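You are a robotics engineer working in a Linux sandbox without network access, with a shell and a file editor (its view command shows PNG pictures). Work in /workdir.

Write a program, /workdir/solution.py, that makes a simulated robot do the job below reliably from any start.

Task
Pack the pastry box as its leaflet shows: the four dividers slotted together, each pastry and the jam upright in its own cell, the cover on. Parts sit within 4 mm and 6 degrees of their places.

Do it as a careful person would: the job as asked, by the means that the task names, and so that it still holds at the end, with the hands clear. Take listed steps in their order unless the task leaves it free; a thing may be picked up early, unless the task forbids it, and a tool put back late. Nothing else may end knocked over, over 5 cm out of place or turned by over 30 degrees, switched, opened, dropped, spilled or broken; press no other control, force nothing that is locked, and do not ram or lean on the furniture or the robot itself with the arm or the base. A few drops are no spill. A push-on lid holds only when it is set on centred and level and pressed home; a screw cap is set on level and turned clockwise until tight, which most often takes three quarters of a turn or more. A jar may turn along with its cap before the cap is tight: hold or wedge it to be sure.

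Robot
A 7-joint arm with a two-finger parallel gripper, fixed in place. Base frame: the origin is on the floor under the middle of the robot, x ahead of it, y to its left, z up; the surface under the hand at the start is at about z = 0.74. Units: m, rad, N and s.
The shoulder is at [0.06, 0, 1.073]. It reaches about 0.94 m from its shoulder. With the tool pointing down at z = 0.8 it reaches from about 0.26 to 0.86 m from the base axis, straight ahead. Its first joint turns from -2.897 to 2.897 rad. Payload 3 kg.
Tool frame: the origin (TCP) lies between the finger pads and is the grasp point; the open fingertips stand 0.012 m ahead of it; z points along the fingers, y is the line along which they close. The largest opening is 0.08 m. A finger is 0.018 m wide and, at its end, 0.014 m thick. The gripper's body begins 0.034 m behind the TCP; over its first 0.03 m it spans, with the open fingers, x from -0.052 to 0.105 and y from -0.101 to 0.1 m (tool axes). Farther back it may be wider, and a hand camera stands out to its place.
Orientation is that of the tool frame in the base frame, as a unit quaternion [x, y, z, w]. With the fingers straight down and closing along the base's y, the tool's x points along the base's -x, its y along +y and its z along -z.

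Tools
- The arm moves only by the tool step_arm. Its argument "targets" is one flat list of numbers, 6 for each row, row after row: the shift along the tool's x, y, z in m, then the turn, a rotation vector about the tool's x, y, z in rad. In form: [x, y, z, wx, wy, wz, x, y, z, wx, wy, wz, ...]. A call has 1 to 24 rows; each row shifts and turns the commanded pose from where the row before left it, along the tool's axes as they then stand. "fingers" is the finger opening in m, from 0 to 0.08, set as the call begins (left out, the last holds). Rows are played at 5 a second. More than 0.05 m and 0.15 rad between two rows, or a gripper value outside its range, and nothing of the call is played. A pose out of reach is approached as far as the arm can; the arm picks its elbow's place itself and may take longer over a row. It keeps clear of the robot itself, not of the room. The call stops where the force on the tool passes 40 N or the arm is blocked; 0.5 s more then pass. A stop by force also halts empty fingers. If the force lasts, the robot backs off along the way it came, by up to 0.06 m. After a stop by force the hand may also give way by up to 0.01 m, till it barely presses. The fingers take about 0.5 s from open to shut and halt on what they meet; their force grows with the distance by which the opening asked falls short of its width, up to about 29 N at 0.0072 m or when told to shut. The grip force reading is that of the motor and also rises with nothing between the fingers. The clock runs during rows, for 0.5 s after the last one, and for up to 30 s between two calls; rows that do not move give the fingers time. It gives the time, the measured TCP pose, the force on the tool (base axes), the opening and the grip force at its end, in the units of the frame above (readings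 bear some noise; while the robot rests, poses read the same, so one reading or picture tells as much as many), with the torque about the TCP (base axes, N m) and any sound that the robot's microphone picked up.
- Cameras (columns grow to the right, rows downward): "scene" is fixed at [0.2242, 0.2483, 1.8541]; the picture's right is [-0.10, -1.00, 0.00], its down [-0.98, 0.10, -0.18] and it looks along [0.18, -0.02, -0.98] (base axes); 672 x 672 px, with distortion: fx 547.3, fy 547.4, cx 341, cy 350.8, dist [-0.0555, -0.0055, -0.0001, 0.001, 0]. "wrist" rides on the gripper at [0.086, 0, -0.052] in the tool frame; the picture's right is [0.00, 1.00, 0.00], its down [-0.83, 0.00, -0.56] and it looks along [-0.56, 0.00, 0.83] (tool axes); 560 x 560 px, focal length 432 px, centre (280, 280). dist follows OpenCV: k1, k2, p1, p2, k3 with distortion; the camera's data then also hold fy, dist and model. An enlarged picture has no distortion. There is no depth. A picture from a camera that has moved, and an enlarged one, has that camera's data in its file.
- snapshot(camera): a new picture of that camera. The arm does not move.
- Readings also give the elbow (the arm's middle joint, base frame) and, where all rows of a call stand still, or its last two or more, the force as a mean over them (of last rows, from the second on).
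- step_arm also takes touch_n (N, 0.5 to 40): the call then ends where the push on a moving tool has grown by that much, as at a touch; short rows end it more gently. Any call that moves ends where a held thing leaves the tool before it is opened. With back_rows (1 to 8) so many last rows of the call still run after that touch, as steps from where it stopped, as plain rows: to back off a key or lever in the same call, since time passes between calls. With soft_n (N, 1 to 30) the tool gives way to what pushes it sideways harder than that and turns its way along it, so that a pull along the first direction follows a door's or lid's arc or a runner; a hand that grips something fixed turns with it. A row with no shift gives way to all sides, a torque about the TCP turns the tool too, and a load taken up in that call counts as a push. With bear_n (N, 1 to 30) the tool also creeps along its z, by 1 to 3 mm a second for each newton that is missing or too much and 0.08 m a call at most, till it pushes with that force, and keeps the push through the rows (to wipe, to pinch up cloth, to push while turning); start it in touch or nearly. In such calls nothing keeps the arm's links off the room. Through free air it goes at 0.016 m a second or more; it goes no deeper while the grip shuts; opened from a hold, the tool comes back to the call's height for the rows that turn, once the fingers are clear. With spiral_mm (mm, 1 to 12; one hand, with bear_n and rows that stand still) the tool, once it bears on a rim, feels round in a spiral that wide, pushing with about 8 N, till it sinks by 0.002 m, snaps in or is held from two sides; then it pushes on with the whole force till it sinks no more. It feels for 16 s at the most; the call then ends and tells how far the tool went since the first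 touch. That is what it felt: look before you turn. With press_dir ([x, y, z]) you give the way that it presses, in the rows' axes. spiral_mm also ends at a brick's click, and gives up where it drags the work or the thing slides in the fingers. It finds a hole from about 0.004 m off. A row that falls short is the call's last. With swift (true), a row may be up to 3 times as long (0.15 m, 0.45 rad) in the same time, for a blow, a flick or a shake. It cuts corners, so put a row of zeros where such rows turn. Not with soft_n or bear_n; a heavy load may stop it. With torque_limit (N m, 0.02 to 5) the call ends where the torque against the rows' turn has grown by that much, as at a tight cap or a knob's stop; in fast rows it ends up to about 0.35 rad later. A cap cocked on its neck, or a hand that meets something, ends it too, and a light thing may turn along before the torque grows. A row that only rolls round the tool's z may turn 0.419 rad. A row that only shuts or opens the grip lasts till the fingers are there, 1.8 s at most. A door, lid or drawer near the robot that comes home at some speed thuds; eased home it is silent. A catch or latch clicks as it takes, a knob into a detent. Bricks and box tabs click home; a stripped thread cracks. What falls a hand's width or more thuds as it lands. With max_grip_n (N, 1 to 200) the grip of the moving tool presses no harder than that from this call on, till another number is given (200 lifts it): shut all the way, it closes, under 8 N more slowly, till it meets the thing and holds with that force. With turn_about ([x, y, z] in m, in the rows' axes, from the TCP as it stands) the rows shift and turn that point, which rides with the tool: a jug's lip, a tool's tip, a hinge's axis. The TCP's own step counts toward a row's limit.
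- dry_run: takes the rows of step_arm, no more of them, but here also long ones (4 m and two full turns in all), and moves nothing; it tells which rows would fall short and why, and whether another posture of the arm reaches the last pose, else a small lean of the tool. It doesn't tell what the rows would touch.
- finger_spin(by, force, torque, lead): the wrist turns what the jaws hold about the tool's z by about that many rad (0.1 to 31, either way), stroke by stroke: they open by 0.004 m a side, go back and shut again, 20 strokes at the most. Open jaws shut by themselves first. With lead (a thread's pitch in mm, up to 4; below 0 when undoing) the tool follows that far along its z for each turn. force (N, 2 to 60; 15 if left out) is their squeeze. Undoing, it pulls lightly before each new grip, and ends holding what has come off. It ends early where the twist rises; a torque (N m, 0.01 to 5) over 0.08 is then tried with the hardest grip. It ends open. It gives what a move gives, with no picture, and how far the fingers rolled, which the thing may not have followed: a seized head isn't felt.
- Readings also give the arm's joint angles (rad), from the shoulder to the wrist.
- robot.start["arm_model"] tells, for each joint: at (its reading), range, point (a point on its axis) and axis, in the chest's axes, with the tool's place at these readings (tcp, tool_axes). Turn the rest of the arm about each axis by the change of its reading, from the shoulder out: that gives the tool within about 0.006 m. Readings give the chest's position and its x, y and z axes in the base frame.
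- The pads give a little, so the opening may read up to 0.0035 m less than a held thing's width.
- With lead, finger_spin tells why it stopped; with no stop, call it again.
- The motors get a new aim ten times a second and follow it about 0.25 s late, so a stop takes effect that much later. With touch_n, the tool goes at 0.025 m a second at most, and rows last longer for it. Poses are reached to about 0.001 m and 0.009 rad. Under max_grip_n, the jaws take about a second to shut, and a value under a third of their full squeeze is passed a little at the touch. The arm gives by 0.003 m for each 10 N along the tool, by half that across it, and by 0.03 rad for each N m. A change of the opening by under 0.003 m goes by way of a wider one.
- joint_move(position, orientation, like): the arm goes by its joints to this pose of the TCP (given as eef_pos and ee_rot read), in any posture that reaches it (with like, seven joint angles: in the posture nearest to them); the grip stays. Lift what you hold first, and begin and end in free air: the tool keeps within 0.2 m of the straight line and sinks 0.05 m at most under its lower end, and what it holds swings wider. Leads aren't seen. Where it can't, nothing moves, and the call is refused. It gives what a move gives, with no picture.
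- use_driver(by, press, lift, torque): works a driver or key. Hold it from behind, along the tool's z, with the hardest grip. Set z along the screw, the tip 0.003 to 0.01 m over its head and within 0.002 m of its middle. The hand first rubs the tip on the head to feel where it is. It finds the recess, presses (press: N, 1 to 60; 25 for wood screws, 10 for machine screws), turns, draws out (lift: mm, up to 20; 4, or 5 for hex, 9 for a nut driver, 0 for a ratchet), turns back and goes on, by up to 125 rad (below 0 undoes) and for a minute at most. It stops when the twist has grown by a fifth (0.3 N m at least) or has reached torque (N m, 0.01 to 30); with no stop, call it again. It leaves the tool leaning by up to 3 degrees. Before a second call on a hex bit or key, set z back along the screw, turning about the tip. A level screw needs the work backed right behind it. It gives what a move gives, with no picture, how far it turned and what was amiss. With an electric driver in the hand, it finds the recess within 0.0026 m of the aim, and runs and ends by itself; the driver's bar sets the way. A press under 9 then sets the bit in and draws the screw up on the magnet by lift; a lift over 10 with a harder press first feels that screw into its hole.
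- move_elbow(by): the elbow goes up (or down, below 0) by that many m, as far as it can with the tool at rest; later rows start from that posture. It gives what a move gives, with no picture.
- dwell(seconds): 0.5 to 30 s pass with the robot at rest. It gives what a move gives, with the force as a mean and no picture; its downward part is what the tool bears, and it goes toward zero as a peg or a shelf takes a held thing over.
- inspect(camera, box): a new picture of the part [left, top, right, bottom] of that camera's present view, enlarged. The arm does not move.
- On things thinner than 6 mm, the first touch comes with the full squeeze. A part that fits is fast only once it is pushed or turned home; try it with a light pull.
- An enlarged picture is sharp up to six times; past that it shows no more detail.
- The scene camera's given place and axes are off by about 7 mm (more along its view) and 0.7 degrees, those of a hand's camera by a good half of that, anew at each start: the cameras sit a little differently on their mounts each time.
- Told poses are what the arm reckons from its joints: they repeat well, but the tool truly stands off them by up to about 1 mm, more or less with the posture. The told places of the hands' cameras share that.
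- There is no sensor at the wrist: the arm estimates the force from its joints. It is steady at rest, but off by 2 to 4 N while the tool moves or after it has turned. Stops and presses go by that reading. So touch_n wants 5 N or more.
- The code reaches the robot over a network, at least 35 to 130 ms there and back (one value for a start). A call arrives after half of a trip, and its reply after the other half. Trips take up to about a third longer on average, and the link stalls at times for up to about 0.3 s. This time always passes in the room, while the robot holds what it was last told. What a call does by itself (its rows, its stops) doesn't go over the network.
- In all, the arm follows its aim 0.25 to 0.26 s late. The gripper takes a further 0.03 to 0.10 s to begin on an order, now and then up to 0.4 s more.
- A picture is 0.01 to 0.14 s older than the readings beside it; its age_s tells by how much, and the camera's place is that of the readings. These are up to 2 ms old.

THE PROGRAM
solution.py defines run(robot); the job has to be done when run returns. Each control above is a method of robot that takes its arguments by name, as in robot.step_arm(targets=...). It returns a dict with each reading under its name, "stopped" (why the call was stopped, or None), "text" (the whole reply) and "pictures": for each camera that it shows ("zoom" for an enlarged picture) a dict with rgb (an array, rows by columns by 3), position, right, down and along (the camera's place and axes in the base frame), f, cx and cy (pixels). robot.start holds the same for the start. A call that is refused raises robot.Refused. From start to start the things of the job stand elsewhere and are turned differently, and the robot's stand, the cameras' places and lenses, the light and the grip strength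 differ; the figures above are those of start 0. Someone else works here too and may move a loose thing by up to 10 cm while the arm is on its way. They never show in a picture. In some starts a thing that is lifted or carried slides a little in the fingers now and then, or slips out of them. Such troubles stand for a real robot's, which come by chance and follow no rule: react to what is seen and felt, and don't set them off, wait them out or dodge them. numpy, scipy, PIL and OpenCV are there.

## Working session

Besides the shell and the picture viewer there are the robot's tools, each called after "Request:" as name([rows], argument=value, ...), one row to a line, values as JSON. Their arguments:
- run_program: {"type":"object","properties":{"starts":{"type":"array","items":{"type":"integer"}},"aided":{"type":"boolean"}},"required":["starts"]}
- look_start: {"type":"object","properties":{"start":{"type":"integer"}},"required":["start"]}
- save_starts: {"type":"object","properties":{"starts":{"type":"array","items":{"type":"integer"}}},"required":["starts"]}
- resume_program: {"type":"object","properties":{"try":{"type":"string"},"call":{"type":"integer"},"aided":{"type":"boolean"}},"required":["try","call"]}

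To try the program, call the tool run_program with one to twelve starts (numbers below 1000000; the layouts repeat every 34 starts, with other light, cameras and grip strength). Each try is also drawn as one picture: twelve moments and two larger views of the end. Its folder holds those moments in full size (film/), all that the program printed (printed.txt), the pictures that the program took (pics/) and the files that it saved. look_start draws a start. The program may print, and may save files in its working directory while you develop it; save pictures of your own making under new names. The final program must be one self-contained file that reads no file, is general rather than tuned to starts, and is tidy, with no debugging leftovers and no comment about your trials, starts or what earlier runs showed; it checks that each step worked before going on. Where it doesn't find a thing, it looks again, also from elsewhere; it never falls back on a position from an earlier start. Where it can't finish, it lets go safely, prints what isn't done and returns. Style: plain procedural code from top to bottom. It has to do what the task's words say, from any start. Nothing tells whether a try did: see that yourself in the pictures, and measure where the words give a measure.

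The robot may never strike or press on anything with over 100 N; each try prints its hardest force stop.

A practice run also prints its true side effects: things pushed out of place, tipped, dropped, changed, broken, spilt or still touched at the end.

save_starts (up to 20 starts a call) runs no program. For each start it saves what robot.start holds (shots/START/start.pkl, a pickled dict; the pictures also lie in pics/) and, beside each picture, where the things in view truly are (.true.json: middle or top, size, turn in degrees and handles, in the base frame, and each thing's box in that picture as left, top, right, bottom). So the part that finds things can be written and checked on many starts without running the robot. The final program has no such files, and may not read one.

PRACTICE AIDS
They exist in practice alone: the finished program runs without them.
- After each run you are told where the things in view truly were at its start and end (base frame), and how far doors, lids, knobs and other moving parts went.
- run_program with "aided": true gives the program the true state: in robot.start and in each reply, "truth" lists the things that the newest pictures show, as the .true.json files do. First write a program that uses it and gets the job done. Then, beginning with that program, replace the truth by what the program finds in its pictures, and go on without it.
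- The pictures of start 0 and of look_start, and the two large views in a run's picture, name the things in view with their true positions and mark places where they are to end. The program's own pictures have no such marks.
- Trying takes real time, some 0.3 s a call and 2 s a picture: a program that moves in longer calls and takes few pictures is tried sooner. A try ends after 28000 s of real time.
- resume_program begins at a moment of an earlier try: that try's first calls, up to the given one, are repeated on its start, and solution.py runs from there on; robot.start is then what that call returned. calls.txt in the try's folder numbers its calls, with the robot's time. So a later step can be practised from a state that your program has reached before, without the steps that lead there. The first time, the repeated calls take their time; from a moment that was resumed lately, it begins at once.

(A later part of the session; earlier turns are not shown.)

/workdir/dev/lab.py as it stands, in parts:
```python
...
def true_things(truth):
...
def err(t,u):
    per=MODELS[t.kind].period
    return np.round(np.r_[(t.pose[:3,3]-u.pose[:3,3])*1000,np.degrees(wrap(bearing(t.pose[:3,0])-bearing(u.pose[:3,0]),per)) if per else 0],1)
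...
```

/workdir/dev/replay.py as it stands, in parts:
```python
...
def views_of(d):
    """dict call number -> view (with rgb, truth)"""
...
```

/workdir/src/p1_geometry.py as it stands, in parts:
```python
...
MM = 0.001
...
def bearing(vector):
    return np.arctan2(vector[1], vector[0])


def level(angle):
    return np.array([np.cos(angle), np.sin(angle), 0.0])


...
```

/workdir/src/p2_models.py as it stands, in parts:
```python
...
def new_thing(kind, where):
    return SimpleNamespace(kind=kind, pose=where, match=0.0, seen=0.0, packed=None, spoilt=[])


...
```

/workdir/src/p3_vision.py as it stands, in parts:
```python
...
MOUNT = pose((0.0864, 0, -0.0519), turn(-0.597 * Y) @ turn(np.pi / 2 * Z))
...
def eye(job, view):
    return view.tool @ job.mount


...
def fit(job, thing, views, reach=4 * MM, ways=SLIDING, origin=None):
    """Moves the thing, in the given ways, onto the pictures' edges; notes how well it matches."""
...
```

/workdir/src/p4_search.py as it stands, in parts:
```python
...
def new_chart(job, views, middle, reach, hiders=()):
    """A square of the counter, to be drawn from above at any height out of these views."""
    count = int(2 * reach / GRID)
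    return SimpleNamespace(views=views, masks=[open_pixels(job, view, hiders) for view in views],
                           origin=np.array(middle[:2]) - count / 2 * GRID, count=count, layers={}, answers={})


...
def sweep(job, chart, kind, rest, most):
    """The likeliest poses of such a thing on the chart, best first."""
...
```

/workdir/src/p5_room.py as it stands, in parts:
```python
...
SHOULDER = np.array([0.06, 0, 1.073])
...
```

```bash
cd /workdir && cat src/p9_job.py; cat dev/hook.py dev/sum.py dev/lab.py dev/replay.py dev/build.py dev/ed.py
```

```text
# ---------------------------------------------------------------- taking and laying

HOVER = 0.07
GENTLE = 6
IN_PADS = np.eye(6)[[0, 2, 4]]


def misfit(thing, goal):
    """How far a thing is from a goal, as a share of the 4 mm and 6 degrees that are allowed."""
    local, period = inverse(goal) @ thing.pose, MODELS[thing.kind].period
    twist = abs(wrap(bearing(local[:3, 0]), period)) if period else 0
    angle = np.hypot(twist, np.arccos(np.clip(local[2, 2], -1, 1)))
    return max(np.linalg.norm(local[:3, 3]) / (4 * MM), angle / np.radians(6))


def holding(job):
    """The grip that the fingers really have on their load."""
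    return SimpleNamespace(held=inverse(job.hold), width=job.gap)


def in_pads(kind, hold):
    """Where a thing sits in the tool's frame once the pads have closed on it."""
    if kind in PASTRIES:
        return hold
    axes = swing(hold[:3, 1], np.sign(hold[1, 1]) * Y) @ hold[:3, :3]
    return pose(axes @ hold[:3, :3].T @ hold[:3, 3], axes) @ pose(-(hold[:3, 1] @ hold[:3, 3]) * Y)


def approach(job, plan, views):
    """Comes to hover over the planned grip, looking at the thing until its place is sure."""
    thing, grip, take = plan.thing, plan.grip, plan.take
    for _ in range(3):
        aim = thing.pose
        if not travel(job, shifted(aim @ grip.pose, HOVER * take.way)):
            return None
        views = views + [look(job)]
        there = refit(job, thing, views[-1:], 6 * MM)
        if there is False or (there is None and not refit(job, thing, views, 6 * MM)):
            lose(job, thing)
            return None
        if thing.kind in DIVIDERS:
            refit(job, thing, views, 2 * MM)
        for other in job.things:
            if other.kind in ("pan", "cover") and other is not thing and spread(other.pose, aim) < 0.25:
                refit(job, other, views, 2 * MM)
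        take = taking(job, thing, grip)
        far, angle = apart(aim, thing.pose)
        if take is None or (far < 3 * MM and angle < 0.1):
            break
    return take


def pick_up(job, plan, views):
    """Takes the thing and lifts it; tells whether the fingers hold it."""
    thing, grip = plan.thing, plan.grip
    take = approach(job, plan, views)
    if take is None:
        return False
    tool = thing.pose @ grip.pose
    move(job, [shifted(tool, HOVER * take.way)], 0, fingers=float(take.gap))
    set_fingers(job, take.gap)
    move(job, [tool], touch_n=GENTLE)
    if apart(job.tool, tool)[0] < 3 * MM:
        set_fingers(job, 0, GENTLE if thing.kind in PASTRIES else 200)
        if max(1.2 * MM, grip.width - 5 * MM) < job.gap < grip.width + (5 if thing.kind in PASTRIES else 1) * MM:
            if thing.kind in PASTRIES:
                refit(job, thing, [look(job)], 6 * MM)
            job.held, thing.packed = thing, None
            job.hold = in_pads(thing.kind, inverse(measured(job)) @ thing.pose)
            low = corners(measured(job) @ job.hold, MODELS[thing.kind].blocks)[:, 2].min()
            move(job, [shifted(job.tool, (job.table + CARRY - low) * Z)], 1)
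            return job.held is not None
        set_fingers(job, take.gap)
    thing.spoilt.append(tool)
    move(job, [shifted(job.tool, HOVER * take.way)])
    return False


def check_hold(job, view):
    """Sees whether the load has slid between the pads, and notes where it sits now."""
    thing, tool = job.held, measured(job)
    thing.pose = before = tool @ job.hold
    still = fit(job, thing, [view], 0, FREE[:0]).match
    fit(job, thing, [view], 8 * MM, IN_PADS @ np.kron(np.eye(2), tool[:3, :3].T), tool[:3, 3])
    if thing.kind in PASTRIES and thing.match > max(0.5, still + 0.1):
        job.hold = inverse(tool) @ thing.pose
    else:
        thing.pose = before


def hover_over(job, goal_of):
    """Carries the load to above its goal and lines it up there; gives the way to lay it, or None."""
    thing, lay = job.held, None
    for _ in range(4):
        last, lay = lay, laying(job, thing, holding(job), goal_of())
        if lay is None:
            return None
        if last and apart(last.tool, lay.tool)[0] < 3 * MM and apart(last.tool, lay.tool)[1] < 0.05:
            break
        low = corners(lay.tool @ job.hold, MODELS[thing.kind].blocks)[:, 2].min()
        if not travel(job, shifted(lay.tool, (job.table + CARRY - low) * Z)):
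            return None
        view = look(job)
        check_hold(job, view)
        box = known(job, "box")
        if thing.kind != "cover" and spread(box.pose, lay.end) < 0.1 and not refit(job, box, [view], 5 * MM):
            if not refit(job, box, overlook(job, box.pose[:3, 3])):
                lose(job, box)
                find_missing(job, "box")
                if missing(job, "box"):
                    raise RuntimeError("the box was lost from sight")
            lay = None
        if job.held is None:
            return None
    return lay


def lower(job, lay):
    """Lowers the load onto its seat; tells whether it got there."""
    kind = job.held.kind
    move(job, [shifted(lay.tool, (job.tool[2, 3] - lay.tool[2, 3]) * Z)], 1)
    for along, across in [(0, 0)] if kind in PASTRIES else [(0, 0), (1, 0), (-1, 0), (0, 1), (0, -1), (2, 0), (-2, 0)]:
        tool = shifted(lay.tool, lay.end[:3, :3] @ (along, across, 0) * 1.2 * MM)
        if along or across:
            move(job, [shifted(job.tool, 5 * MM * Z), shifted(tool, (job.tool[2, 3] + 5 * MM - tool[2, 3]) * Z)], 1)
        move(job, [shifted(tool, (0 if kind in PASTRIES else -1.5 * MM) * Z)], touch_n=GENTLE)
        if job.held is None:
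            return False
        if job.tool[2, 3] - tool[2, 3] < 6 * MM:
            if kind not in PASTRIES:
                move(job, [shifted(job.tool, (tool[2, 3] - job.tool[2, 3]) * Z)], 1)
            return job.held is not None
    move(job, [shifted(job.tool, 0.04 * Z)])
    return False


def let_go(job, gap):
    """Opens the fingers and rises clear of what they held."""
    thing, job.held = job.held, None
    set_fingers(job, gap)
    move(job, [shifted(job.tool, HOVER * Z)], 3)
    return thing


def lay_down(job, goal_of):
    """Brings the load to its goal and sees where it has come to rest; tells whether it let go there."""
    for _ in range(3):
        lay = job.held and hover_over(job, goal_of)
        if not lay:
            return False
        if lower(job, lay):
            thing = let_go(job, lay.gap)
            thing.pose = shifted(thing.pose, (lay.end[2, 3] - thing.pose[2, 3]) * Z)
            thing.pose = pose(thing.pose[:3, 3], swing(thing.pose[:3, :3] @ lay.end[2, :3], Z) @ thing.pose[:3, :3])
            check_laid(job, thing)
            return True
    return False


def check_laid(job, thing):
    """Sees where a thing has come to rest."""
    box = known(job, "box")
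    views = [look(job)] if thing.kind in PASTRIES else []
    if not (views and refit(job, thing, views, 7 * MM)):
        set_fingers(job, WIDE)
        views = overlook(job, thing.pose[:3, 3], 0.28)
        if not refit(job, thing, views, 7 * MM):
            lose(job, thing)
            return
    if spread(box.pose, thing.pose) < 0.095:
        if thing.kind != "cover":
            refit(job, box, views, 2 * MM)
        thing.packed = inverse(box.pose) @ thing.pose


# ---------------------------------------------------------------- the job

def free_spots(job, thing):
    """Places on the counter, among the known things and well within reach, with the most room first."""
    hull = cv2.convexHull(np.float32([other.pose[:2, 3] for other in job.things]))
    size = MODELS[thing.kind].size
    pad, spots = np.array([(0, 0, 0.02, 0.9 * size, 0.9 * size, 0.02)]), []
    for side, radius in itertools.product(job.side + np.arange(-1.2, 1.2, 0.05), np.arange(0.38, 0.75, 0.03)):
        spot = SHOULDER * (1, 1, 0) + radius * level(side)
        if cv2.pointPolygonTest(hull, tuple(spot[:2]), True) > -0.01:
            spot = pose(spot + ground(job, spot) * Z)
            room = room_of(job, spot, pad, [thing])
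            if room > 8 * MM and ground(job, spot[:3, 3]) < job.table + 1.5 * MM:
                spots.append((0.1 * spread(spot, thing.pose) - min(room, 0.04), spot))
    return [spot for _, spot in sorted(spots, key=lambda spot: spot[0])[:12]]


def parking(job, thing, grip, goal):
    """A free place where the thing can be laid from this grip, and from where it can go to the goal."""
    start, spoilt, found = thing.pose, thing.spoilt, None
    for spot, angle in itertools.product(free_spots(job, thing), np.arange(0, 6.28, np.pi / 6)):
        end = spot @ pose(axes=turn((bearing(start[:3, 0]) + angle) * Z)) @ MODELS[thing.kind].rests[0]
        thing.pose, thing.spoilt = end, []
        lay = laying(job, thing, grip, end)
        if lay and lay.cost < 1.5 and (goal is None or best_plan(job, [thing], goal, limit=2.5)):
            found = end
            break
    thing.pose, thing.spoilt = start, spoilt
    return found


def side_step(job, things, goal):
    """A plan that sets one of the things down where it can be gripped better, or clears its neighbour away."""
    for thing in things:
        for plan in takings(job, thing):
            plan.spot = parking(job, thing, plan.grip, goal)
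            if plan.spot is not None:
                return plan
    for thing in things:
        for other in sorted(job.things, key=lambda other: spread(other.pose, thing.pose)):
            if (other.kind in PASTRIES + DIVIDERS and other is not thing and other.packed is None
                    and spread(other.pose, thing.pose) < 0.12 and takings(job, thing, [other])):
                for plan in takings(job, other):
                    plan.spot = parking(job, other, plan.grip, None)
                    if plan.spot is not None:
                        return plan
    return None


def takings(job, thing, without=()):
    """The few best ways to take a thing, whatever comes after."""
    plans = []
    for grip in grips_of(thing.kind):
        take = None if is_spoilt(thing, grip) else taking(job, thing, grip, without)
        if take:
            plans.append(SimpleNamespace(thing=thing, grip=grip, take=take, cost=grip.cost + take.cost))
        if len(plans) > 30:
            break
    return sorted(plans, key=lambda plan: plan.cost)[:4]


def put_away(job):
    """Sets the load down on a free place."""
    thing = job.held
    spot = parking(job, thing, holding(job), None)
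    if (spot is None or not lay_down(job, lambda: spot)) and job.held:
        raise RuntimeError(f"no place was found to set the {thing.kind} down")


def at_home(job, thing):
    """The place in the box that a thing of its kind is in or near, or None."""
    box = known(job, "box")
    return next((i for i, (kind, place) in enumerate(places_in_box())
                 if kind == thing.kind and spread(thing.pose, box.pose @ place) < 0.018), None)


def fill(job, index):
    """One move toward filling this place in the box."""
    kind, place = places_in_box()[index]

    def goal():
        return known(job, "box").pose @ place

    def plan_move():
        things = [thing for thing in job.things if thing.kind == kind]
        things = ([thing for thing in things if at_home(job, thing) == index]
                  or [thing for thing in things if at_home(job, thing) is None])
        plan = best_plan(job, things, goal())
        if plan:
            plan.spot = None
        return plan or side_step(job, things, goal())

    if job.lost or missing(job, kind):
        find_missing(job, kind)
    if missing(job, "box"):
        raise RuntimeError("the box was lost from sight")
    plan = plan_move()
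    if plan is None:
        for thing in job.things:
            thing.spoilt = []
        return
    set_fingers(job, WIDE)
    views = overlook(job, plan.thing.pose[:3, 3], spin=posture(plan.thing.pose @ plan.grip.pose)[3])
    refresh(job, views, plan.thing.pose)
    plan = None if job.lost else plan_move()
    if plan and pick_up(job, plan, views):
        if not lay_down(job, goal if plan.spot is None else lambda: plan.spot) and job.held:
            put_away(job)


def is_filled(job, index, tries):
    kind, place = places_in_box()[index]
    box = known(job, "box")
    return box and any(thing.kind == kind and misfit(thing, box.pose @ place) < 0.75 + 0.1 * tries
                       for thing in job.things)


def run(robot):
    scene = robot.start["pictures"]["scene"]
    aim = scene["position"] + np.array(scene["along"]) * (TABLE - scene["position"][2]) / scene["along"][2]
    job = SimpleNamespace(robot=robot, reading=robot.start, gap=robot.start["finger_gap"], held=None, hold=None,
                          things=[], lost=[], contents=[], mistakes=[], side=bearing(aim - SHOULDER),
                          mount=MOUNT, doubt=4 * MM, table=TABLE, neutral=0.0)
    job.tool = measured(job)
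    places, index = places_in_box(), 0
    try:
        get_bearings(job)
        for index, (kind, _) in enumerate(places):
            for tries in itertools.count():
                if is_filled(job, index, min(tries, 4)):
                    break
                if tries == 10:
                    raise RuntimeError(f"the {kind} did not get into its place")
                fill(job, index)
        print("The box is packed.")
    except (RuntimeError, robot.Refused) as trouble:
        print(f"Stopped: {trouble}. Not done:", ", ".join(kind for kind, _ in places[index:]))


# ======== debug hook (development only) ========
import pickle, time, traceback, os
_NAMES={'pastry box':'box','box cover':'cover','pastry pan':'pan','leaflet':'leaflet','long divider':'long divider','short divider':'short divider','mini chocolate roll':'chocolate roll','mini cinnamon swirl':'swirl','mini croissant':'croissant','mini brioche':'brioche','mini jam pot':'jam'}
_D=SimpleNamespace(log=[],out=None,truth=[],job=None,t=0,n=0,depth=0,t0=time.time(),prev=[],fresh=None)
def _say(*a):
    _D.out.write('%3d %4.0f '%(_D.n,_D.t)+'  '*_D.depth+' '.join(str(x) for x in a)+'\n'); _D.out.flush()
def _r(v,k=1): return '['+' '.join('%.*f'%(k,x) for x in np.ravel(v))+']'
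def _centre(t):
    h={'box':12.3,'cover':39,'pan':12.5,'chocolate roll':15.5,'swirl':15,'croissant':16,'brioche':19.5,'jam':21}.get(t.kind,0)
    return apply(t.pose,h*MM*Z) if t.kind!='leaflet' else t.pose[:3,3]+unit(t.pose[:3,1]*(1,1,0))*.0965
def _err(t):
    T=[u for u in _D.truth or [] if _NAMES.get(u['name'])==t.kind]
    if not T: return ''
    c=_centre(t); u=min(T,key=lambda u:np.linalg.norm(c-u['centre'])); per=MODELS[t.kind].period
    if t.kind in('box','cover'): per=2*np.pi
    e=(c-u['centre'])*1000
    if t.kind=='leaflet': e[2]=0
    return 'err'+_r(e,0)+(' %.0fdeg'%np.degrees(wrap(bearing(t.pose[:3,0])-np.radians(u['yaw']),per)) if per else '')+(' tilt%d'%u['tilt'] if u['tilt']%180 else '')
def _th(t): return '%s@%s m%.2f s%.2f %s'%(t.kind[:5],_r(t.pose[:3,3]*1000,0),t.match,t.seen,_err(t))
class _Proxy:
    def __init__(s,robot):
        s._r=robot; s.start=robot.start; s.Refused=robot.Refused; _D.log.append(('start',{},s._slim(robot.start)))
    def _slim(s,r):
        r=dict(r); r['pictures']={k:dict(p,rgb=cv2.imencode('.png',p['rgb'])[1]) for k,p in r.get('pictures',{}).items()}; return r
    def __getattr__(s,name):
        def call(**k):
            r=getattr(s._r,name)(**k); _D.n+=1; _D.t=r.get('t',_D.t); _D.log.append((name,k,s._slim(r)))
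            if r.get('stopped'): _say('STOP',r['stopped'][:70],_r(r.get('eef_pos',[]),4),_r(r.get('wrist_force',[])),r.get('finger_gap'))
            if 'out of reach' in r.get('text','') and name!='move_elbow': _say('OUT',[l[:150] for l in r['text'].split('\n') if 'out of reach' in l],r['joint angles'])
            snd=[l for l in r.get('text','').split('\n') if 'sound' in l or 'heard' in l or 'thud' in l]
            if snd: _say('SOUND',snd)
            if r.get('truth'):
                _D.truth=r['truth']
                for u in r['truth']:
                    if u['name'] not in _NAMES: continue
                    same=[p for p in _D.prev if p['name']==u['name']]
                    p=min(same,key=lambda p:np.linalg.norm(np.array(p['centre'])-u['centre']),default=None)
                    d=np.linalg.norm(np.array(p['centre'])-u['centre']) if p else 9
                    if d>.0025:
                        if len(same)>=COUNTS[_NAMES[u['name']]]+(u['name']=='leaflet'):
                            h=_D.job.held if _D.job else None
                            if not(h and h.kind==_NAMES[u['name']]) and (d>.0045 and _D.fresh!=_NAMES[u['name']] or u['name']=='pastry box'): _say('TRUE',u['name'],'now',u['centre'],u['yaw'],u['tilt'],'nearest old %.0f mm'%(d*1000))
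                        _D.prev.append(u)
            return r
        return call
def _wrap(name,before=None,after=None,nest=True):
    f=globals()[name]
    def g(*a,**k):
        if a and hasattr(a[0],'things'): _D.job=a[0]
        if before: _say(name,before(*a,**k))
        t=time.time(); _D.depth+=nest
        try: r=f(*a,**k)
        finally: _D.depth-=nest
        if after: _say('=',name,after(r,*a,**k),'(%.0fs)'%(time.time()-t) if time.time()-t>4 else '')
        return r
    globals()[name]=g
def _plan(p): return '%s u%.0f tip%.0f across%.0f lean%.0f spin%.1f r%.2f cost%.1f gap%.0f %s'%(_th(p.thing),p.grip.touch[0]/MM,p.grip.touch[2]/MM-5,np.degrees(bearing(p.grip.pose[:3,1]))%180,np.degrees(np.linalg.norm(posture(p.thing.pose@p.grip.pose)[4:])),posture(p.thing.pose@p.grip.pose)[3],posture(p.thing.pose@p.grip.pose)[1],p.cost,p.take.gap/MM,'' if p.spot is None else 'PARK'+_r(p.spot[:2,3],3))
def _admit(job,guesses,least,f=admit):
    old=list(job.things); f(job,guesses,least)
    for t in job.things:
        if not any(t is o for o in old): _say('found',_th(t))
admit=_admit
def _refit(job,thing,views,reach=4*MM,f=refit):
    b=thing.pose; r=f(job,thing,views,reach)
    import inspect as _i
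    who=_i.stack()[1].function
    if who!='refresh' or r is False or apart(b,thing.pose)[0]>2*MM: _say('refit',who,r,_th(thing),'moved %.1f %.1f'%(apart(b,thing.pose)[0]/MM,np.degrees(apart(b,thing.pose)[1])))
    return r
refit=_refit
def _check_hold(job,view,f=check_hold):
    h=job.hold; r=f(job,view); _say('hold',_th(job.held),'gap %.1f'%(job.reading['finger_gap']/MM),'CHANGED %.1f %.1f'%(apart(h,job.hold)[0]/MM,np.degrees(apart(h,job.hold)[1])) if h is not job.hold else ''); return r
check_hold=_check_hold
def _route(job,goal,f=route):
    p=f(job,goal); room=min(room_on_way(job,t) for t in p)
    if room<0.004: _say('TIGHT route %.1f'%(room/MM))
    return p
route=_route
_wrap('calibrate',None,lambda r,job,box,views:'%d of %d table %.4f mount %s %s'%(r,len(views),job.table,_r((job.mount[:3,3]-MOUNT[:3,3])/MM),_th(box)))
_wrap('get_bearings',None,lambda r,job:'missing %s'%[k for k in COUNTS if missing(job,k)])
_wrap('fill',lambda job,i:'%d %s ---------- real %.0fs'%(i,places_in_box()[i][0],time.time()-_D.t0))
_wrap('find_missing',lambda job,k:'%s lost %s'%(k,[t.kind for t in job.lost]),lambda r,job,k:[k for k in COUNTS if missing(job,k)])
_wrap('pick_up',lambda job,p,v:_plan(p),lambda r,job,p,v:'%s gap %.1f'%(r,job.reading['finger_gap']/MM))
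_wrap('lower',None,lambda r,job,lay:'%s drop %.1f off %s F %s'%(r,lay.drop/MM,_r((measured(job)[:3,3]-lay.tool[:3,3])/MM),_r(job.reading['wrist_force'])),False)
def _mis(job,t):
    b=known(job,'box')
    if not b: return ''
    p=min((p for k,p in places_in_box() if k==t.kind),key=lambda p:misfit(t,b.pose@p)); l=inverse(b.pose@p)@t.pose
    return 'misfit %.2f off %s %.1f'%(misfit(t,b.pose@p),_r(l[:3,3]/MM),np.degrees(wrap(bearing(l[:3,0]),MODELS[t.kind].period or 1e-9)))
_wrap('check_laid',None,lambda r,job,t:'%s %s'%(_th(t),_mis(job,t)))
_f=let_go
def let_go(job,gap):
    _D.fresh=job.held.kind; return _f(job,gap)
_f2=fill
def fill(job,i):
    _D.fresh=None; return _f2(job,i)
_wrap('lose',lambda job,t:_th(t))
_wrap('put_away',lambda job:'held')
_wrap('side_step',None,lambda r,*a:bool(r))
_run=run
def run(robot):
    _D.out=open('debug.txt','w')
    try: _run(_Proxy(robot))
    except Exception: _say(traceback.format_exc()); print(traceback.format_exc()[-600:])
    finally:
        _say('END real %.0fs'%(time.time()-_D.t0))
        if type(robot).__name__!='Fake': pickle.dump(_D.log,open('calls.pkl','wb'))
import sys,glob,re,pickle,numpy as np
exec(open('/workdir/dev/lab.py').read())
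W=int(os.environ.get('W',125)); N=int(os.environ.get('N',14))
def final(d):
    try: L=pickle.load(open(d+'/calls.pkl','rb'))
    except Exception: return ''
    return ''
for d in sorted(sum([glob.glob('/workdir/runs/%s*'%a) for a in sys.argv[1:]],[])):
    if not os.path.exists(d+'/debug.txt'): continue
    T=open(d+'/debug.txt').read().split('\n'); out=[]; fills=0
    for l in T:
        s=re.sub(r'\s+',' ',l).strip(); b=s.split(' ',2)[-1]
        if b.startswith('fill'): fills+=1; continue
        e=re.search(r'err\[(\S+) (\S+) (\S+)\]',b); big=e and max(abs(float(x)) for x in e.groups())>3
        m=re.search(r'misfit (\S+)',b)
        if (b.startswith(('TRUE','OUT','SOUND','TIGHT','lose','put_away','Trace','File','= side_step False')) or 'Error' in l or (b.startswith('STOP') and 'changed by as much' not in b) or 'CHANGED' in b or 'PARK' in b
            or b.startswith(('= pick_up False','= lower False')) or (b.startswith('found') and big and not b.startswith(('found leaf','found pan'))) or (m and .7<float(m.group(1))<5) or (b.startswith('= check_laid') and big)
            or (b.startswith('= get_bearings') and "['long divider', 'short divider']" not in b) or (b.startswith('= find_missing') and not b.startswith('= find_missing []'))):
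            line=s.split(' ')[0]+' '+b[:W]
            if not out or out[-1].split(' ',1)[1]!=line.split(' ',1)[1]: out.append(line)
    print('==',os.path.basename(d),'fills',fills,T[-2][-16:],open(d+'/printed.txt').read().strip()[:60].replace('\n',' '))
    for l in out[:N]: print('  ',l)
    if len(out)>N: print('   ... %d more'%(len(out)-N))
import glob, pickle, sys, time, os
for _f in sorted(glob.glob('/workdir/src/p*.py')): exec(compile(open(_f).read(),_f,'exec'))
np.set_printoptions(precision=4,suppress=True,linewidth=200)
NAMES={'pastry box':'box','box cover':'cover','pastry pan':'pan','leaflet':'leaflet','long divider':'long divider','short divider':'short divider','mini chocolate roll':'chocolate roll','mini cinnamon swirl':'swirl','mini croissant':'croissant','mini brioche':'brioche','mini jam pot':'jam'}
def true_things(truth):
    out=[]
    for t in truth:
        k=NAMES.get(t['name'])
        if not k: continue
        c=np.array(t['centre']); R=turn(np.radians(t['yaw'])*Z)
        if k in DIVIDERS:
            P=pose(c,R@turn(np.pi/2*X) if 45<t['tilt']<135 else R)
        elif k=='leaflet': P=pose([c[0],c[1],.74]-R[:,1]*.0965,R)@MODELS[k].rests[0]
        else: P=pose([c[0],c[1],t['foot_top_z'][0]],R)
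        out.append(new_thing(k,P))
    S=sorted([t for t in out if t.kind=='short divider'],key=lambda t:np.hypot(t.pose[0,3]-.06,t.pose[1,3]))
    if len(S)==2 and abs(spread(S[0].pose,S[1].pose)-.03)<.003 and S[0].pose[2,3]<.7525:
        y=unit(S[1].pose[:3,3]-S[0].pose[:3,3]); a=bearing(S[0].pose[:3,0]); y2=level(a+np.pi/2)
        if y2@y<0: y2=-y2
        c=(S[0].pose[:3,3]+S[1].pose[:3,3])/2-.03*y2; c[2]=.74
        out.append(new_thing('rack',pose(c,np.c_[np.cross(y2,Z),y2,Z])))
    return out
def load(path):
    L=pickle.load(open(path,'rb')); V=[]; T=[]
    for l in L:
        for t in l['truth'] or []:
            if not any(t['name']==u['name'] and np.linalg.norm(np.array(t['centre'])-u['centre'])<.003 for u in T): T.append(t)
        if l['tag']=='scene' or l['pic']['position'][2]>1.35: continue
        v=new_view(l['pic'],l['pose'][0],l['gap']); v.tag=l['tag']; v.rgb=l['pic']['rgb']; V.append(v)
    job=SimpleNamespace(mount=MOUNT.copy(),things=[],doubt=.004,table=.74,mistakes=[],neutral=np.median([v.usual[1] for v in V if v.tag=='survey'] or [.17]))
    return job,V,true_things(T)
def calibrated(path):
    job,V,T=load(path); box=[t for t in T if t.kind=='box'][0]; b=new_thing('box',box.pose.copy())
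    job.q=calibrate(job,b,[v for v in V if v.tag in('cal','survey')]); job.doubt=.001; job.table=b.pose[2,3]; job.box=b
    return job,V,T
def draw(job,view,things,scale=1,crop=None,size=None,base=None):
    im=(view.rgb if base is None else base)[:,:,::-1].copy(); o=np.zeros(2)
    if crop is not None:
        c=project(job,view,crop[0][None])[0]; r=crop[1]*view.f/np.linalg.norm(crop[0]-eye(job,view)[:3,3]); scale=size/(2*r); o=c-r
        im=cv2.warpAffine(im,np.array([[scale,0,-o[0]*scale],[0,scale,-o[1]*scale]]),(size,size),flags=cv2.INTER_CUBIC)
    elif scale!=1: im=cv2.warpAffine(im,np.array([[scale,0,0],[0,scale,0.]]),(int(560*scale),)*2,flags=cv2.INTER_LINEAR)
    for t in things:
        rows=visible_edges(job,t,view); ok=in_sight(job,view,rows[:,:3],t)
        for p in (project(job,view,rows[ok,:3])-o)*scale: cv2.circle(im,tuple(np.int32(p*8)),8,(255,255,0),-1,cv2.LINE_AA,3)
    return im
def sheet(path,ims,cols):
    ims=list(ims)
    while len(ims)%cols: ims.append(np.zeros_like(ims[0]))
    cv2.imwrite(path,np.vstack([np.hstack(ims[i:i+cols]) for i in range(0,len(ims),cols)]))
def label(im,s):
    cv2.putText(im,s,(3,13),0,0.45,(255,255,255),1,cv2.LINE_AA); return im
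def err(t,u):
    per=MODELS[t.kind].period
    return np.round(np.r_[(t.pose[:3,3]-u.pose[:3,3])*1000,np.degrees(wrap(bearing(t.pose[:3,0])-bearing(u.pose[:3,0]),per)) if per else 0],1)
exec(open('/workdir/dev/replay.py').read())
# usage: exec after lab.py; replay(run_dir, stop_at_call) -> job at that call (raises Stop inside)
class Stop(BaseException): pass
class Fake:
    replay=1
    class Refused(Exception): pass
    def __init__(s,d,stop=10**9):
        s.L=pickle.load(open(d+'/calls.pkl','rb')); s.i=0; s.stop=stop; s.start=s.full(s.L[0][2])
    def full(s,r):
        r=dict(r); r['pictures']={k:dict(p,rgb=cv2.imdecode(p['rgb'],1)) for k,p in r.get('pictures',{}).items()}; return r
    def __getattr__(s,name):
        def call(**k):
            s.i+=1
            if s.i>s.stop or s.i>=len(s.L): raise Stop()
            n,k0,r=s.L[s.i]
            if n!=name: print('DIVERGED at',s.i,n,name); raise Stop()
            return s.full(r)
        return call
def rundir(x): return sorted(glob.glob('/workdir/runs/%s*'%x))[-1] if not os.path.isdir(x) else x
def views_of(d):
    """dict call number -> view (with rgb, truth)"""
    L=pickle.load(open(rundir(d)+'/calls.pkl','rb')); V={}; last=L[0][2]
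    for i,(n,k,r) in enumerate(L):
        if 'eef_pos' in r: last=r
        if n=='snapshot' and 'wrist' in r['pictures']:
            p=dict(r['pictures']['wrist']); p['rgb']=cv2.imdecode(p['rgb'],1)
            v=new_view(p,last['eef_pos'],last['finger_gap']); v.rgb=p['rgb']; v.truth=r.get('truth'); v.n=i; V[i]=v
    return V
def job_of(d,V=None):
    """job calibrated from the run's first views, using truth for the box's start"""
    V=V or views_of(d); first=[V[k] for k in sorted(V)[:13]]
    T=[]
    for v in first:
        for t in v.truth or []:
            if not any(t['name']==u['name'] and np.linalg.norm(np.array(t['centre'])-u['centre'])<.003 for u in T): T.append(t)
    T=true_things(T); box=[t for t in T if t.kind=='box'][0]
    job=SimpleNamespace(mount=MOUNT.copy(),things=[],doubt=.004,table=.74,mistakes=[],held=None,lost=[],neutral=np.median([v.usual[1] for v in first[:5]]))
    b=new_thing('box',box.pose.copy()); job.q=calibrate(job,b,first); job.doubt=.001; job.box=b
    return job,V,T
import glob,sys
s='\n\n'.join(open(f).read().rstrip('\n')+'\n' for f in sorted(glob.glob('/workdir/src/p*.py')))
if 'debug' in sys.argv: s+=open('/workdir/dev/hook.py').read()
open('/workdir/solution.py','w').write(s); compile(s,'solution.py','exec'); print(len(s.split('\n')),'lines')
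def sub(path,*pairs):
    p='/workdir/'+path; s=open(p).read()
    for a,b in zip(pairs[::2],pairs[1::2]):
        assert s.count(a)==1,(path,s.count(a),a[:80])
        s=s.replace(a,b)
    open(p,'w').write(s)
def between(path,a,b,new):
    p='/workdir/'+path; s=open(p).read(); i=s.index(a); j=s.index(b,i+1) if b else len(s)
    open(p,'w').write(s[:i]+new+s[j:])
```

```bash
cd /workdir && for s in 0 10 16; do echo == $s; head -30 runs/015_start$s/debug.txt | cut -c1-170; done; ls runs/015_start1 runs/015_start1/film; nproc; free -g
```

```text
== 0
 15   26   found leafl@[546 551 740] m0.65 s0.55 
 15   26   found cover@[151 496 740] m0.61 s0.83 err[1 -4 0] 0deg
 38   64   found leafl@[546 551 740] m0.64 s0.55 
 38   64   found cover@[151 496 740] m0.64 s0.83 err[1 -4 0] 0deg
 60  104   OUT ["out of reach, approached as far as the arm can: row 2 (row 2: the arm would meet the robot's body; short by 0.019 m and 0.035 rad)"] [2.801, -0.367, -0.6
 61  104   OUT ["out of reach, approached as far as the arm can: row 2 (row 2: the arm would meet the robot's body; short by 0.0 m and 0.105 rad)"] [2.848, -0.354, -0.668
 63  106   OUT ["out of reach, approached as far as the arm can: row 1 (row 1: the arm would meet the robot's body; short by 0.029 m and 0.052 rad)"] [2.848, -0.354, -0.6
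 64  107   OUT ["out of reach, approached as far as the arm can: row 1 (row 1: the arm would meet the robot's body; short by 0.0 m and 0.087 rad)"] [2.848, -0.354, -0.668
 65  108   found leafl@[546 551 740] m0.65 s0.55 
 65  108   found cover@[151 495 740] m0.64 s0.83 err[1 -5 0] 0deg
 65  108 END real 127s
== 10
 17   31   found leafl@[423 667 740] m0.64 s0.79 
 17   31   found cover@[69 579 740] m0.66 s1.00 err[7 3 0] 180deg
 33   62   OUT ["out of reach, approached as far as the arm can: row 3 (row 3: the arm would meet the robot's body; short by 0.008 m and 0.017 rad)"] [2.847, -0.379, -0.6
 34   62   OUT ["out of reach, approached as far as the arm can: row 1 (row 1: the arm would meet the robot's body; short by 0.0 m and 0.087 rad)"] [2.85, -0.377, -0.679,
 36   64   OUT ["out of reach, approached as far as the arm can: row 1 (row 1: the arm would meet the robot's body; short by 0.032 m and 0.052 rad)"] [2.85, -0.377, -0.67
 37   65   OUT ["out of reach, approached as far as the arm can: row 1 (row 1: the arm would meet the robot's body; short by 0.0 m and 0.105 rad)"] [2.85, -0.377, -0.679,
 38   67   found leafl@[423 667 740] m0.66 s0.77 
 38   67   found cover@[69 579 740] m0.67 s1.00 err[7 3 0] 180deg
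 40   76   OUT ["out of reach, approached as far as the arm can: row 1 (row 1: the arm would meet the robot's body; short by 0.031 m and 0.052 rad)"] [2.85, -0.377, -0.67
 41   76   OUT ["out of reach, approached as far as the arm can: row 1 (row 1: the arm would meet the robot's body; short by 0.0 m and 0.105 rad)"] [2.85, -0.377, -0.679,
 43   78   OUT ["out of reach, approached as far as the arm can: row 1 (row 1: the arm would meet the robot's body; short by 0.031 m and 0.052 rad)"] [2.85, -0.377, -0.67
 44   79   OUT ["out of reach, approached as far as the arm can: row 1 (row 1: the arm would meet the robot's body; short by 0.0 m and 0.105 rad)"] [2.85, -0.377, -0.679,
 46   81   OUT ["out of reach, approached as far as the arm can: row 1 (row 1: the arm would meet the robot's body; short by 0.032 m and 0.052 rad)"] [2.85, -0.377, -0.67
 47   82   OUT ["out of reach, approached as far as the arm can: row 1 (row 1: the arm would meet the robot's body; short by 0.0 m and 0.105 rad)"] [2.85, -0.377, -0.679,
 49   84   OUT ["out of reach, approached as far as the arm can: row 1 (row 1: the arm would meet the robot's body; short by 0.032 m and 0.052 rad)"] [2.85, -0.377, -0.67
 50   85   OUT ["out of reach, approached as far as the arm can: row 1 (row 1: the arm would meet the robot's body; short by 0.0 m and 0.105 rad)"] [2.85, -0.377, -0.679,
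 75  119   found leafl@[423 667 740] m0.66 s0.78 
 75  119   found cover@[69 579 740] m0.67 s1.00 err[7 3 0] 180deg
 75  119 END real 146s
== 16
 19   33   found leafl@[566 570 740] m0.75 s0.66 
 19   33   found cover@[207 545 740] m0.69 s1.00 err[-2 -4 0] 180deg
 37   65   OUT ["out of reach, approached as far as the arm can: row 8 (row 8: the arm would meet the robot's body; short by 0.018 m and 0.035 rad)"] [2.808, -0.367, -0.6
 38   66   OUT ["out of reach, approached as far as the arm can: row 2 (row 2: the arm would meet the robot's body; short by 0.0 m and 0.105 rad)"] [2.847, -0.363, -0.67,
 40   68   OUT ["out of reach, approached as far as the arm can: row 1 (row 1: the arm would meet the robot's body; short by 0.024 m and 0.052 rad)"] [2.847, -0.363, -0.6
 41   69   OUT ["out of reach, approached as far as the arm can: row 1 (row 1: the arm would meet the robot's body; short by 0.0 m and 0.105 rad)"] [2.847, -0.363, -0.67,
 42   70   found leafl@[567 570 740] m0.75 s0.66 
 42   70   found cover@[207 545 740] m0.68 s1.00 err[-2 -4 0] 180deg
 44   78   OUT ["out of reach, approached as far as the arm can: row 1 (row 1: the arm would meet the robot's body; short by 0.033 m and 0.052 rad)"] [2.847, -0.363, -0.6
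 45   78   OUT ["out of reach, approached as far as the arm can: row 1 (row 1: the arm would meet the robot's body; short by 0.0 m and 0.105 rad)"] [2.847, -0.363, -0.67,
 47   80   OUT ["out of reach, approached as far as the arm can: row 1 (row 1: the arm would meet the robot's body; short by 0.033 m and 0.052 rad)"] [2.847, -0.363, -0.6
 48   81   OUT ["out of reach, approached as far as the arm can: row 1 (row 1: the arm would meet the robot's body; short by 0.0 m and 0.105 rad)"] [2.847, -0.363, -0.67,
 50   83   OUT ["out of reach, approached as far as the arm can: row 1 (row 1: the arm would meet the robot's body; short by 0.024 m and 0.052 rad)"] [2.847, -0.363, -0.6
 51   84   OUT ["out of reach, approached as far as the arm can: row 1 (row 1: the arm would meet the robot's body; short by 0.0 m and 0.105 rad)"] [2.847, -0.363, -0.67,
 53   86   OUT ["out of reach, approached as far as the arm can: row 1 (row 1: the arm would meet the robot's body; short by 0.024 m and 0.052 rad)"] [2.847, -0.363, -0.6
 54   86   OUT ["out of reach, approached as far as the arm can: row 1 (row 1: the arm would meet the robot's body; short by 0.0 m and 0.105 rad)"] [2.847, -0.363, -0.67,
 79  120   found leafl@[567 570 740] m0.75 s0.65 
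 79  120   found cover@[207 545 740] m0.70 s1.00 err[-2 -4 0] 180deg
 79  120 END real 143s
runs/015_start1:
calls.pkl
calls.txt
debug.txt
film
film.png
pics
printed.txt
solution.py

runs/015_start1/film:
00_0s.png
01_27s.png
02_58s.png
03_108s.png
04_139s.png
05_177s.png
06_210s.png
07_262s.png
08_328s.png
09_409s.png
10_515s.png
11_639s.png
2
               total        used        free      shared  buff/cache   available
Mem:               3           0           3           0           0           3
Swap:              0           0           0
```

View /workdir/runs/015_start1/film.png

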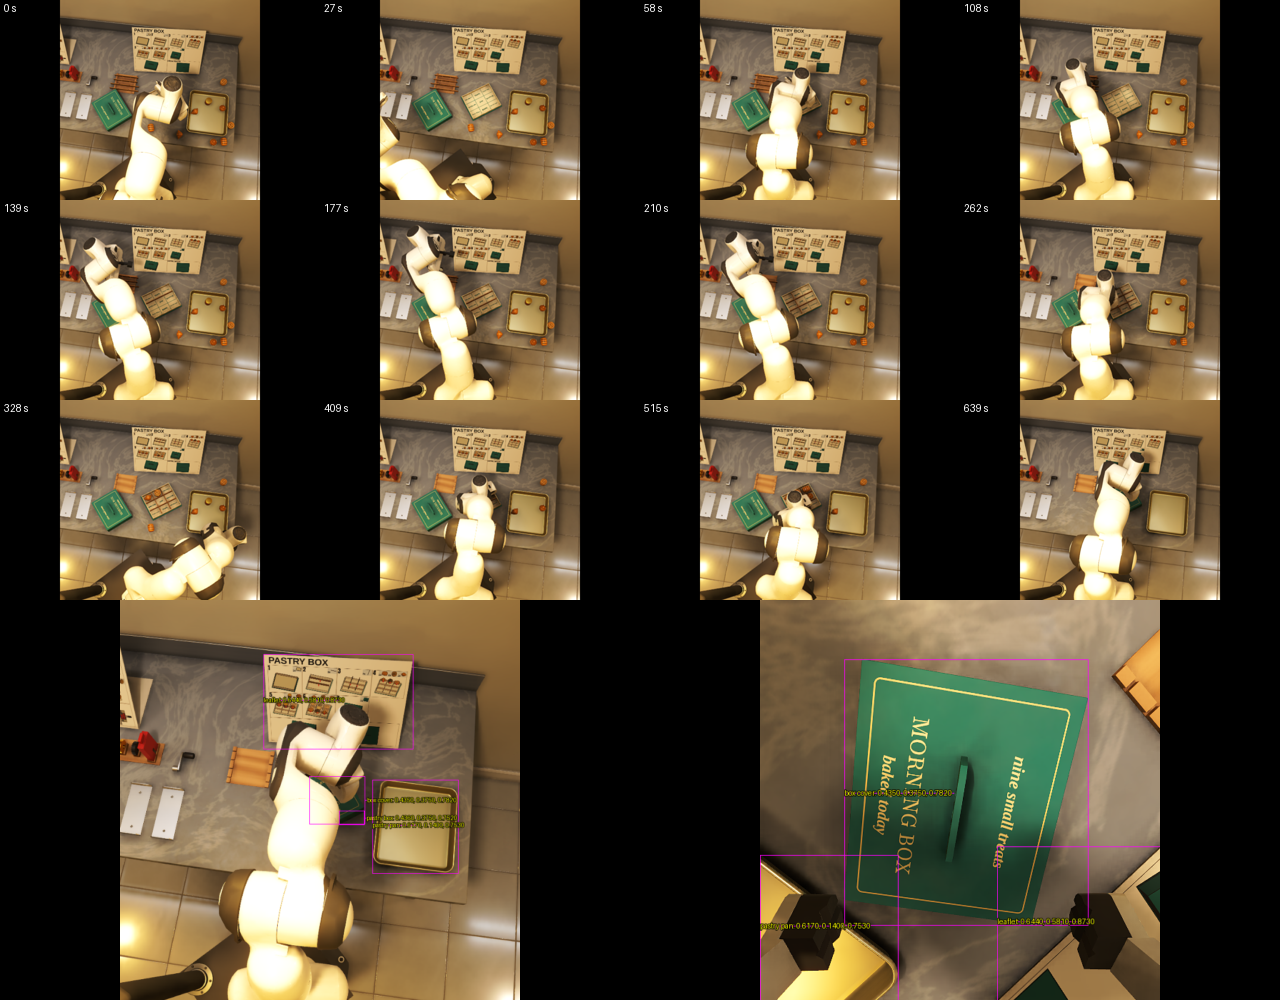

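```bash
cd /workdir && cat > dev/t21.py <<'E'
exec(open('/workdir/dev/lab.py').read())
for d in sys.argv[1:]:
    V=views_of(d); ks=sorted(V)[:5]; views=[V[k] for k in ks]
    T=[]
    for v in views:
        for t in v.truth or []:
            if not any(t['name']==u['name'] and np.linalg.norm(np.array(t['centre'])-u['centre'])<.003 for u in T): T.append(t)
    T=true_things(T); tb=[t for t in T if t.kind=='box'][0]
    job=SimpleNamespace(mount=MOUNT.copy(),things=[],doubt=.004,table=.74,mistakes=[],held=None,lost=[],neutral=np.median([v.usual[1] for v in views]))
    side=bearing(views[2].tool[:3,3]-SHOULDER)
    ch=new_chart(job,views,SHOULDER+.5*level(side),.7)
    s=d+' '
    for g in sweep(job,ch,'box',np.eye(4),3):
        sc=g.score; fit(job,fit(job,g,views,20*MM),views,6*MM)
        singles=[fit(job,new_thing('box',g.pose),[v],10*MM) for v in views]
        print(d,'score %.2f match %.2f seen %.2f'%(sc,g.match,g.seen),err(g,tb),['%.2f/%.2f'%(t.match,t.seen) for t in singles if t.seen>0])
E
python dev/t21.py 015_start0 015_start10 015_start16 015_start1 015_start5 015_start6 015_start9 015_start13 012_start2
```

```text
015_start0 score 0.75 match 0.51 seen 0.95 [-1.7 -5.2  0.   0.3] ['0.75/0.94', '0.76/0.92']
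015_start0 score 0.51 match 0.34 seen 0.91 [-42.6 -41.1   0.    0.7] ['0.44/0.91', '0.46/0.85']
015_start0 score 0.51 match 0.37 seen 1.00 [36.9 34.2  0.   0.6] ['0.44/0.99', '0.48/1.00']
015_start10 score 0.80 match 0.59 seen 1.00 [ 8.4 -1.3  0.   0.3] ['0.80/0.59', '0.83/1.00', '0.72/0.18']
015_start10 score 0.57 match 0.59 seen 1.00 [ 8.4 -1.3  0.   0.3] ['0.80/0.59', '0.83/1.00', '0.72/0.18']
015_start10 score 0.55 match 0.39 seen 1.00 [-24.8 -55.4   0.    0.5] ['0.48/0.53', '0.40/1.00', '0.24/0.17']
015_start16 score 0.72 match 0.53 seen 1.00 [-4.4 -3.5  0.  -0.6] ['0.89/0.53', '0.74/1.00', '0.89/0.38']
015_start16 score 0.51 match 0.35 seen 1.00 [-46.   42.3   0.   -0.9] ['0.37/0.78', '0.45/1.00', '0.36/0.17']
015_start16 score 0.51 match 0.32 seen 1.00 [-21.9 -19.3   0.   -0.8] ['0.43/0.49', '0.39/1.00', '0.41/0.36']
015_start1 score 0.72 match 0.53 seen 1.00 [-4.4 -3.5  0.  -0.6] ['0.89/0.53', '0.74/1.00', '0.89/0.38']
015_start1 score 0.51 match 0.35 seen 1.00 [-46.   42.3   0.   -0.9] ['0.37/0.78', '0.45/1.00', '0.36/0.17']
015_start1 score 0.51 match 0.32 seen 1.00 [-21.9 -19.3   0.   -0.8] ['0.43/0.49', '0.39/1.00', '0.41/0.36']
015_start5 score 0.68 match 0.61 seen 1.00 [-4.5  0.5  0.  -0.3] ['0.78/0.08', '0.83/1.00', '0.85/0.66']
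015_start5 score 0.49 match 0.33 seen 1.00 [-210.6  180.     0.    81.9] ['0.30/0.34', '0.37/1.00', '0.38/0.71']
015_start5 score 0.45 match 0.29 seen 1.00 [-26.4   8.2   0.   -0.4] ['0.54/0.04', '0.37/1.00', '0.31/0.70']
015_start6 score 0.75 match 0.68 seen 1.00 [-3.2  0.2  0.   0.3] ['0.87/0.38', '0.81/1.00', '0.90/0.50']
015_start6 score 0.54 match 0.37 seen 1.00 [-28.9  46.2   0.    0.2] ['0.45/0.24', '0.45/1.00', '0.34/0.74']
015_start6 score 0.53 match 0.34 seen 1.00 [-15.1  21.4   0.    0.2] ['0.43/0.29', '0.37/1.00', '0.35/0.62']
015_start9 score 0.78 match 0.84 seen 1.00 [ 2. -1.  0. -0.] ['0.87/0.41', '0.82/1.00', '0.79/0.33']
015_start9 score 0.55 match 0.47 seen 1.00 [-33.7 -40.7   0.    0.1] ['0.35/0.31', '0.54/1.00', '0.43/0.34']
015_start9 score 0.54 match 0.43 seen 1.00 [-44.7  41.1   0.    0.1] ['0.34/0.68', '0.50/1.00', '0.40/0.08']
015_start13 score 0.69 match 0.61 seen 1.00 [2.6 1.7 0.  0.1] ['0.86/0.38', '0.74/1.00', '0.85/0.57']
015_start13 score 0.49 match 0.41 seen 1.00 [ 55.1 -32.4   0.   -0. ] ['0.42/0.16', '0.50/1.00', '0.43/0.82']
015_start13 score 0.49 match 0.41 seen 1.00 [-283.3  138.1    0.   -25.9] ['0.38/0.47', '0.36/1.00', '0.61/0.29']
012_start2 score 0.71 match 0.67 seen 1.00 [ 2.  -0.7  0.   0.2] ['0.82/0.49', '0.79/1.00', '0.79/0.36']
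012_start2 score 0.54 match 0.38 seen 1.00 [-42.8  42.3   0.    0.3] ['0.34/0.75', '0.51/1.00', '0.31/0.11']
012_start2 score 0.53 match 0.45 seen 1.00 [ 47. -44.   0.   0.] ['0.39/0.23', '0.58/1.00', '0.43/0.64']
```

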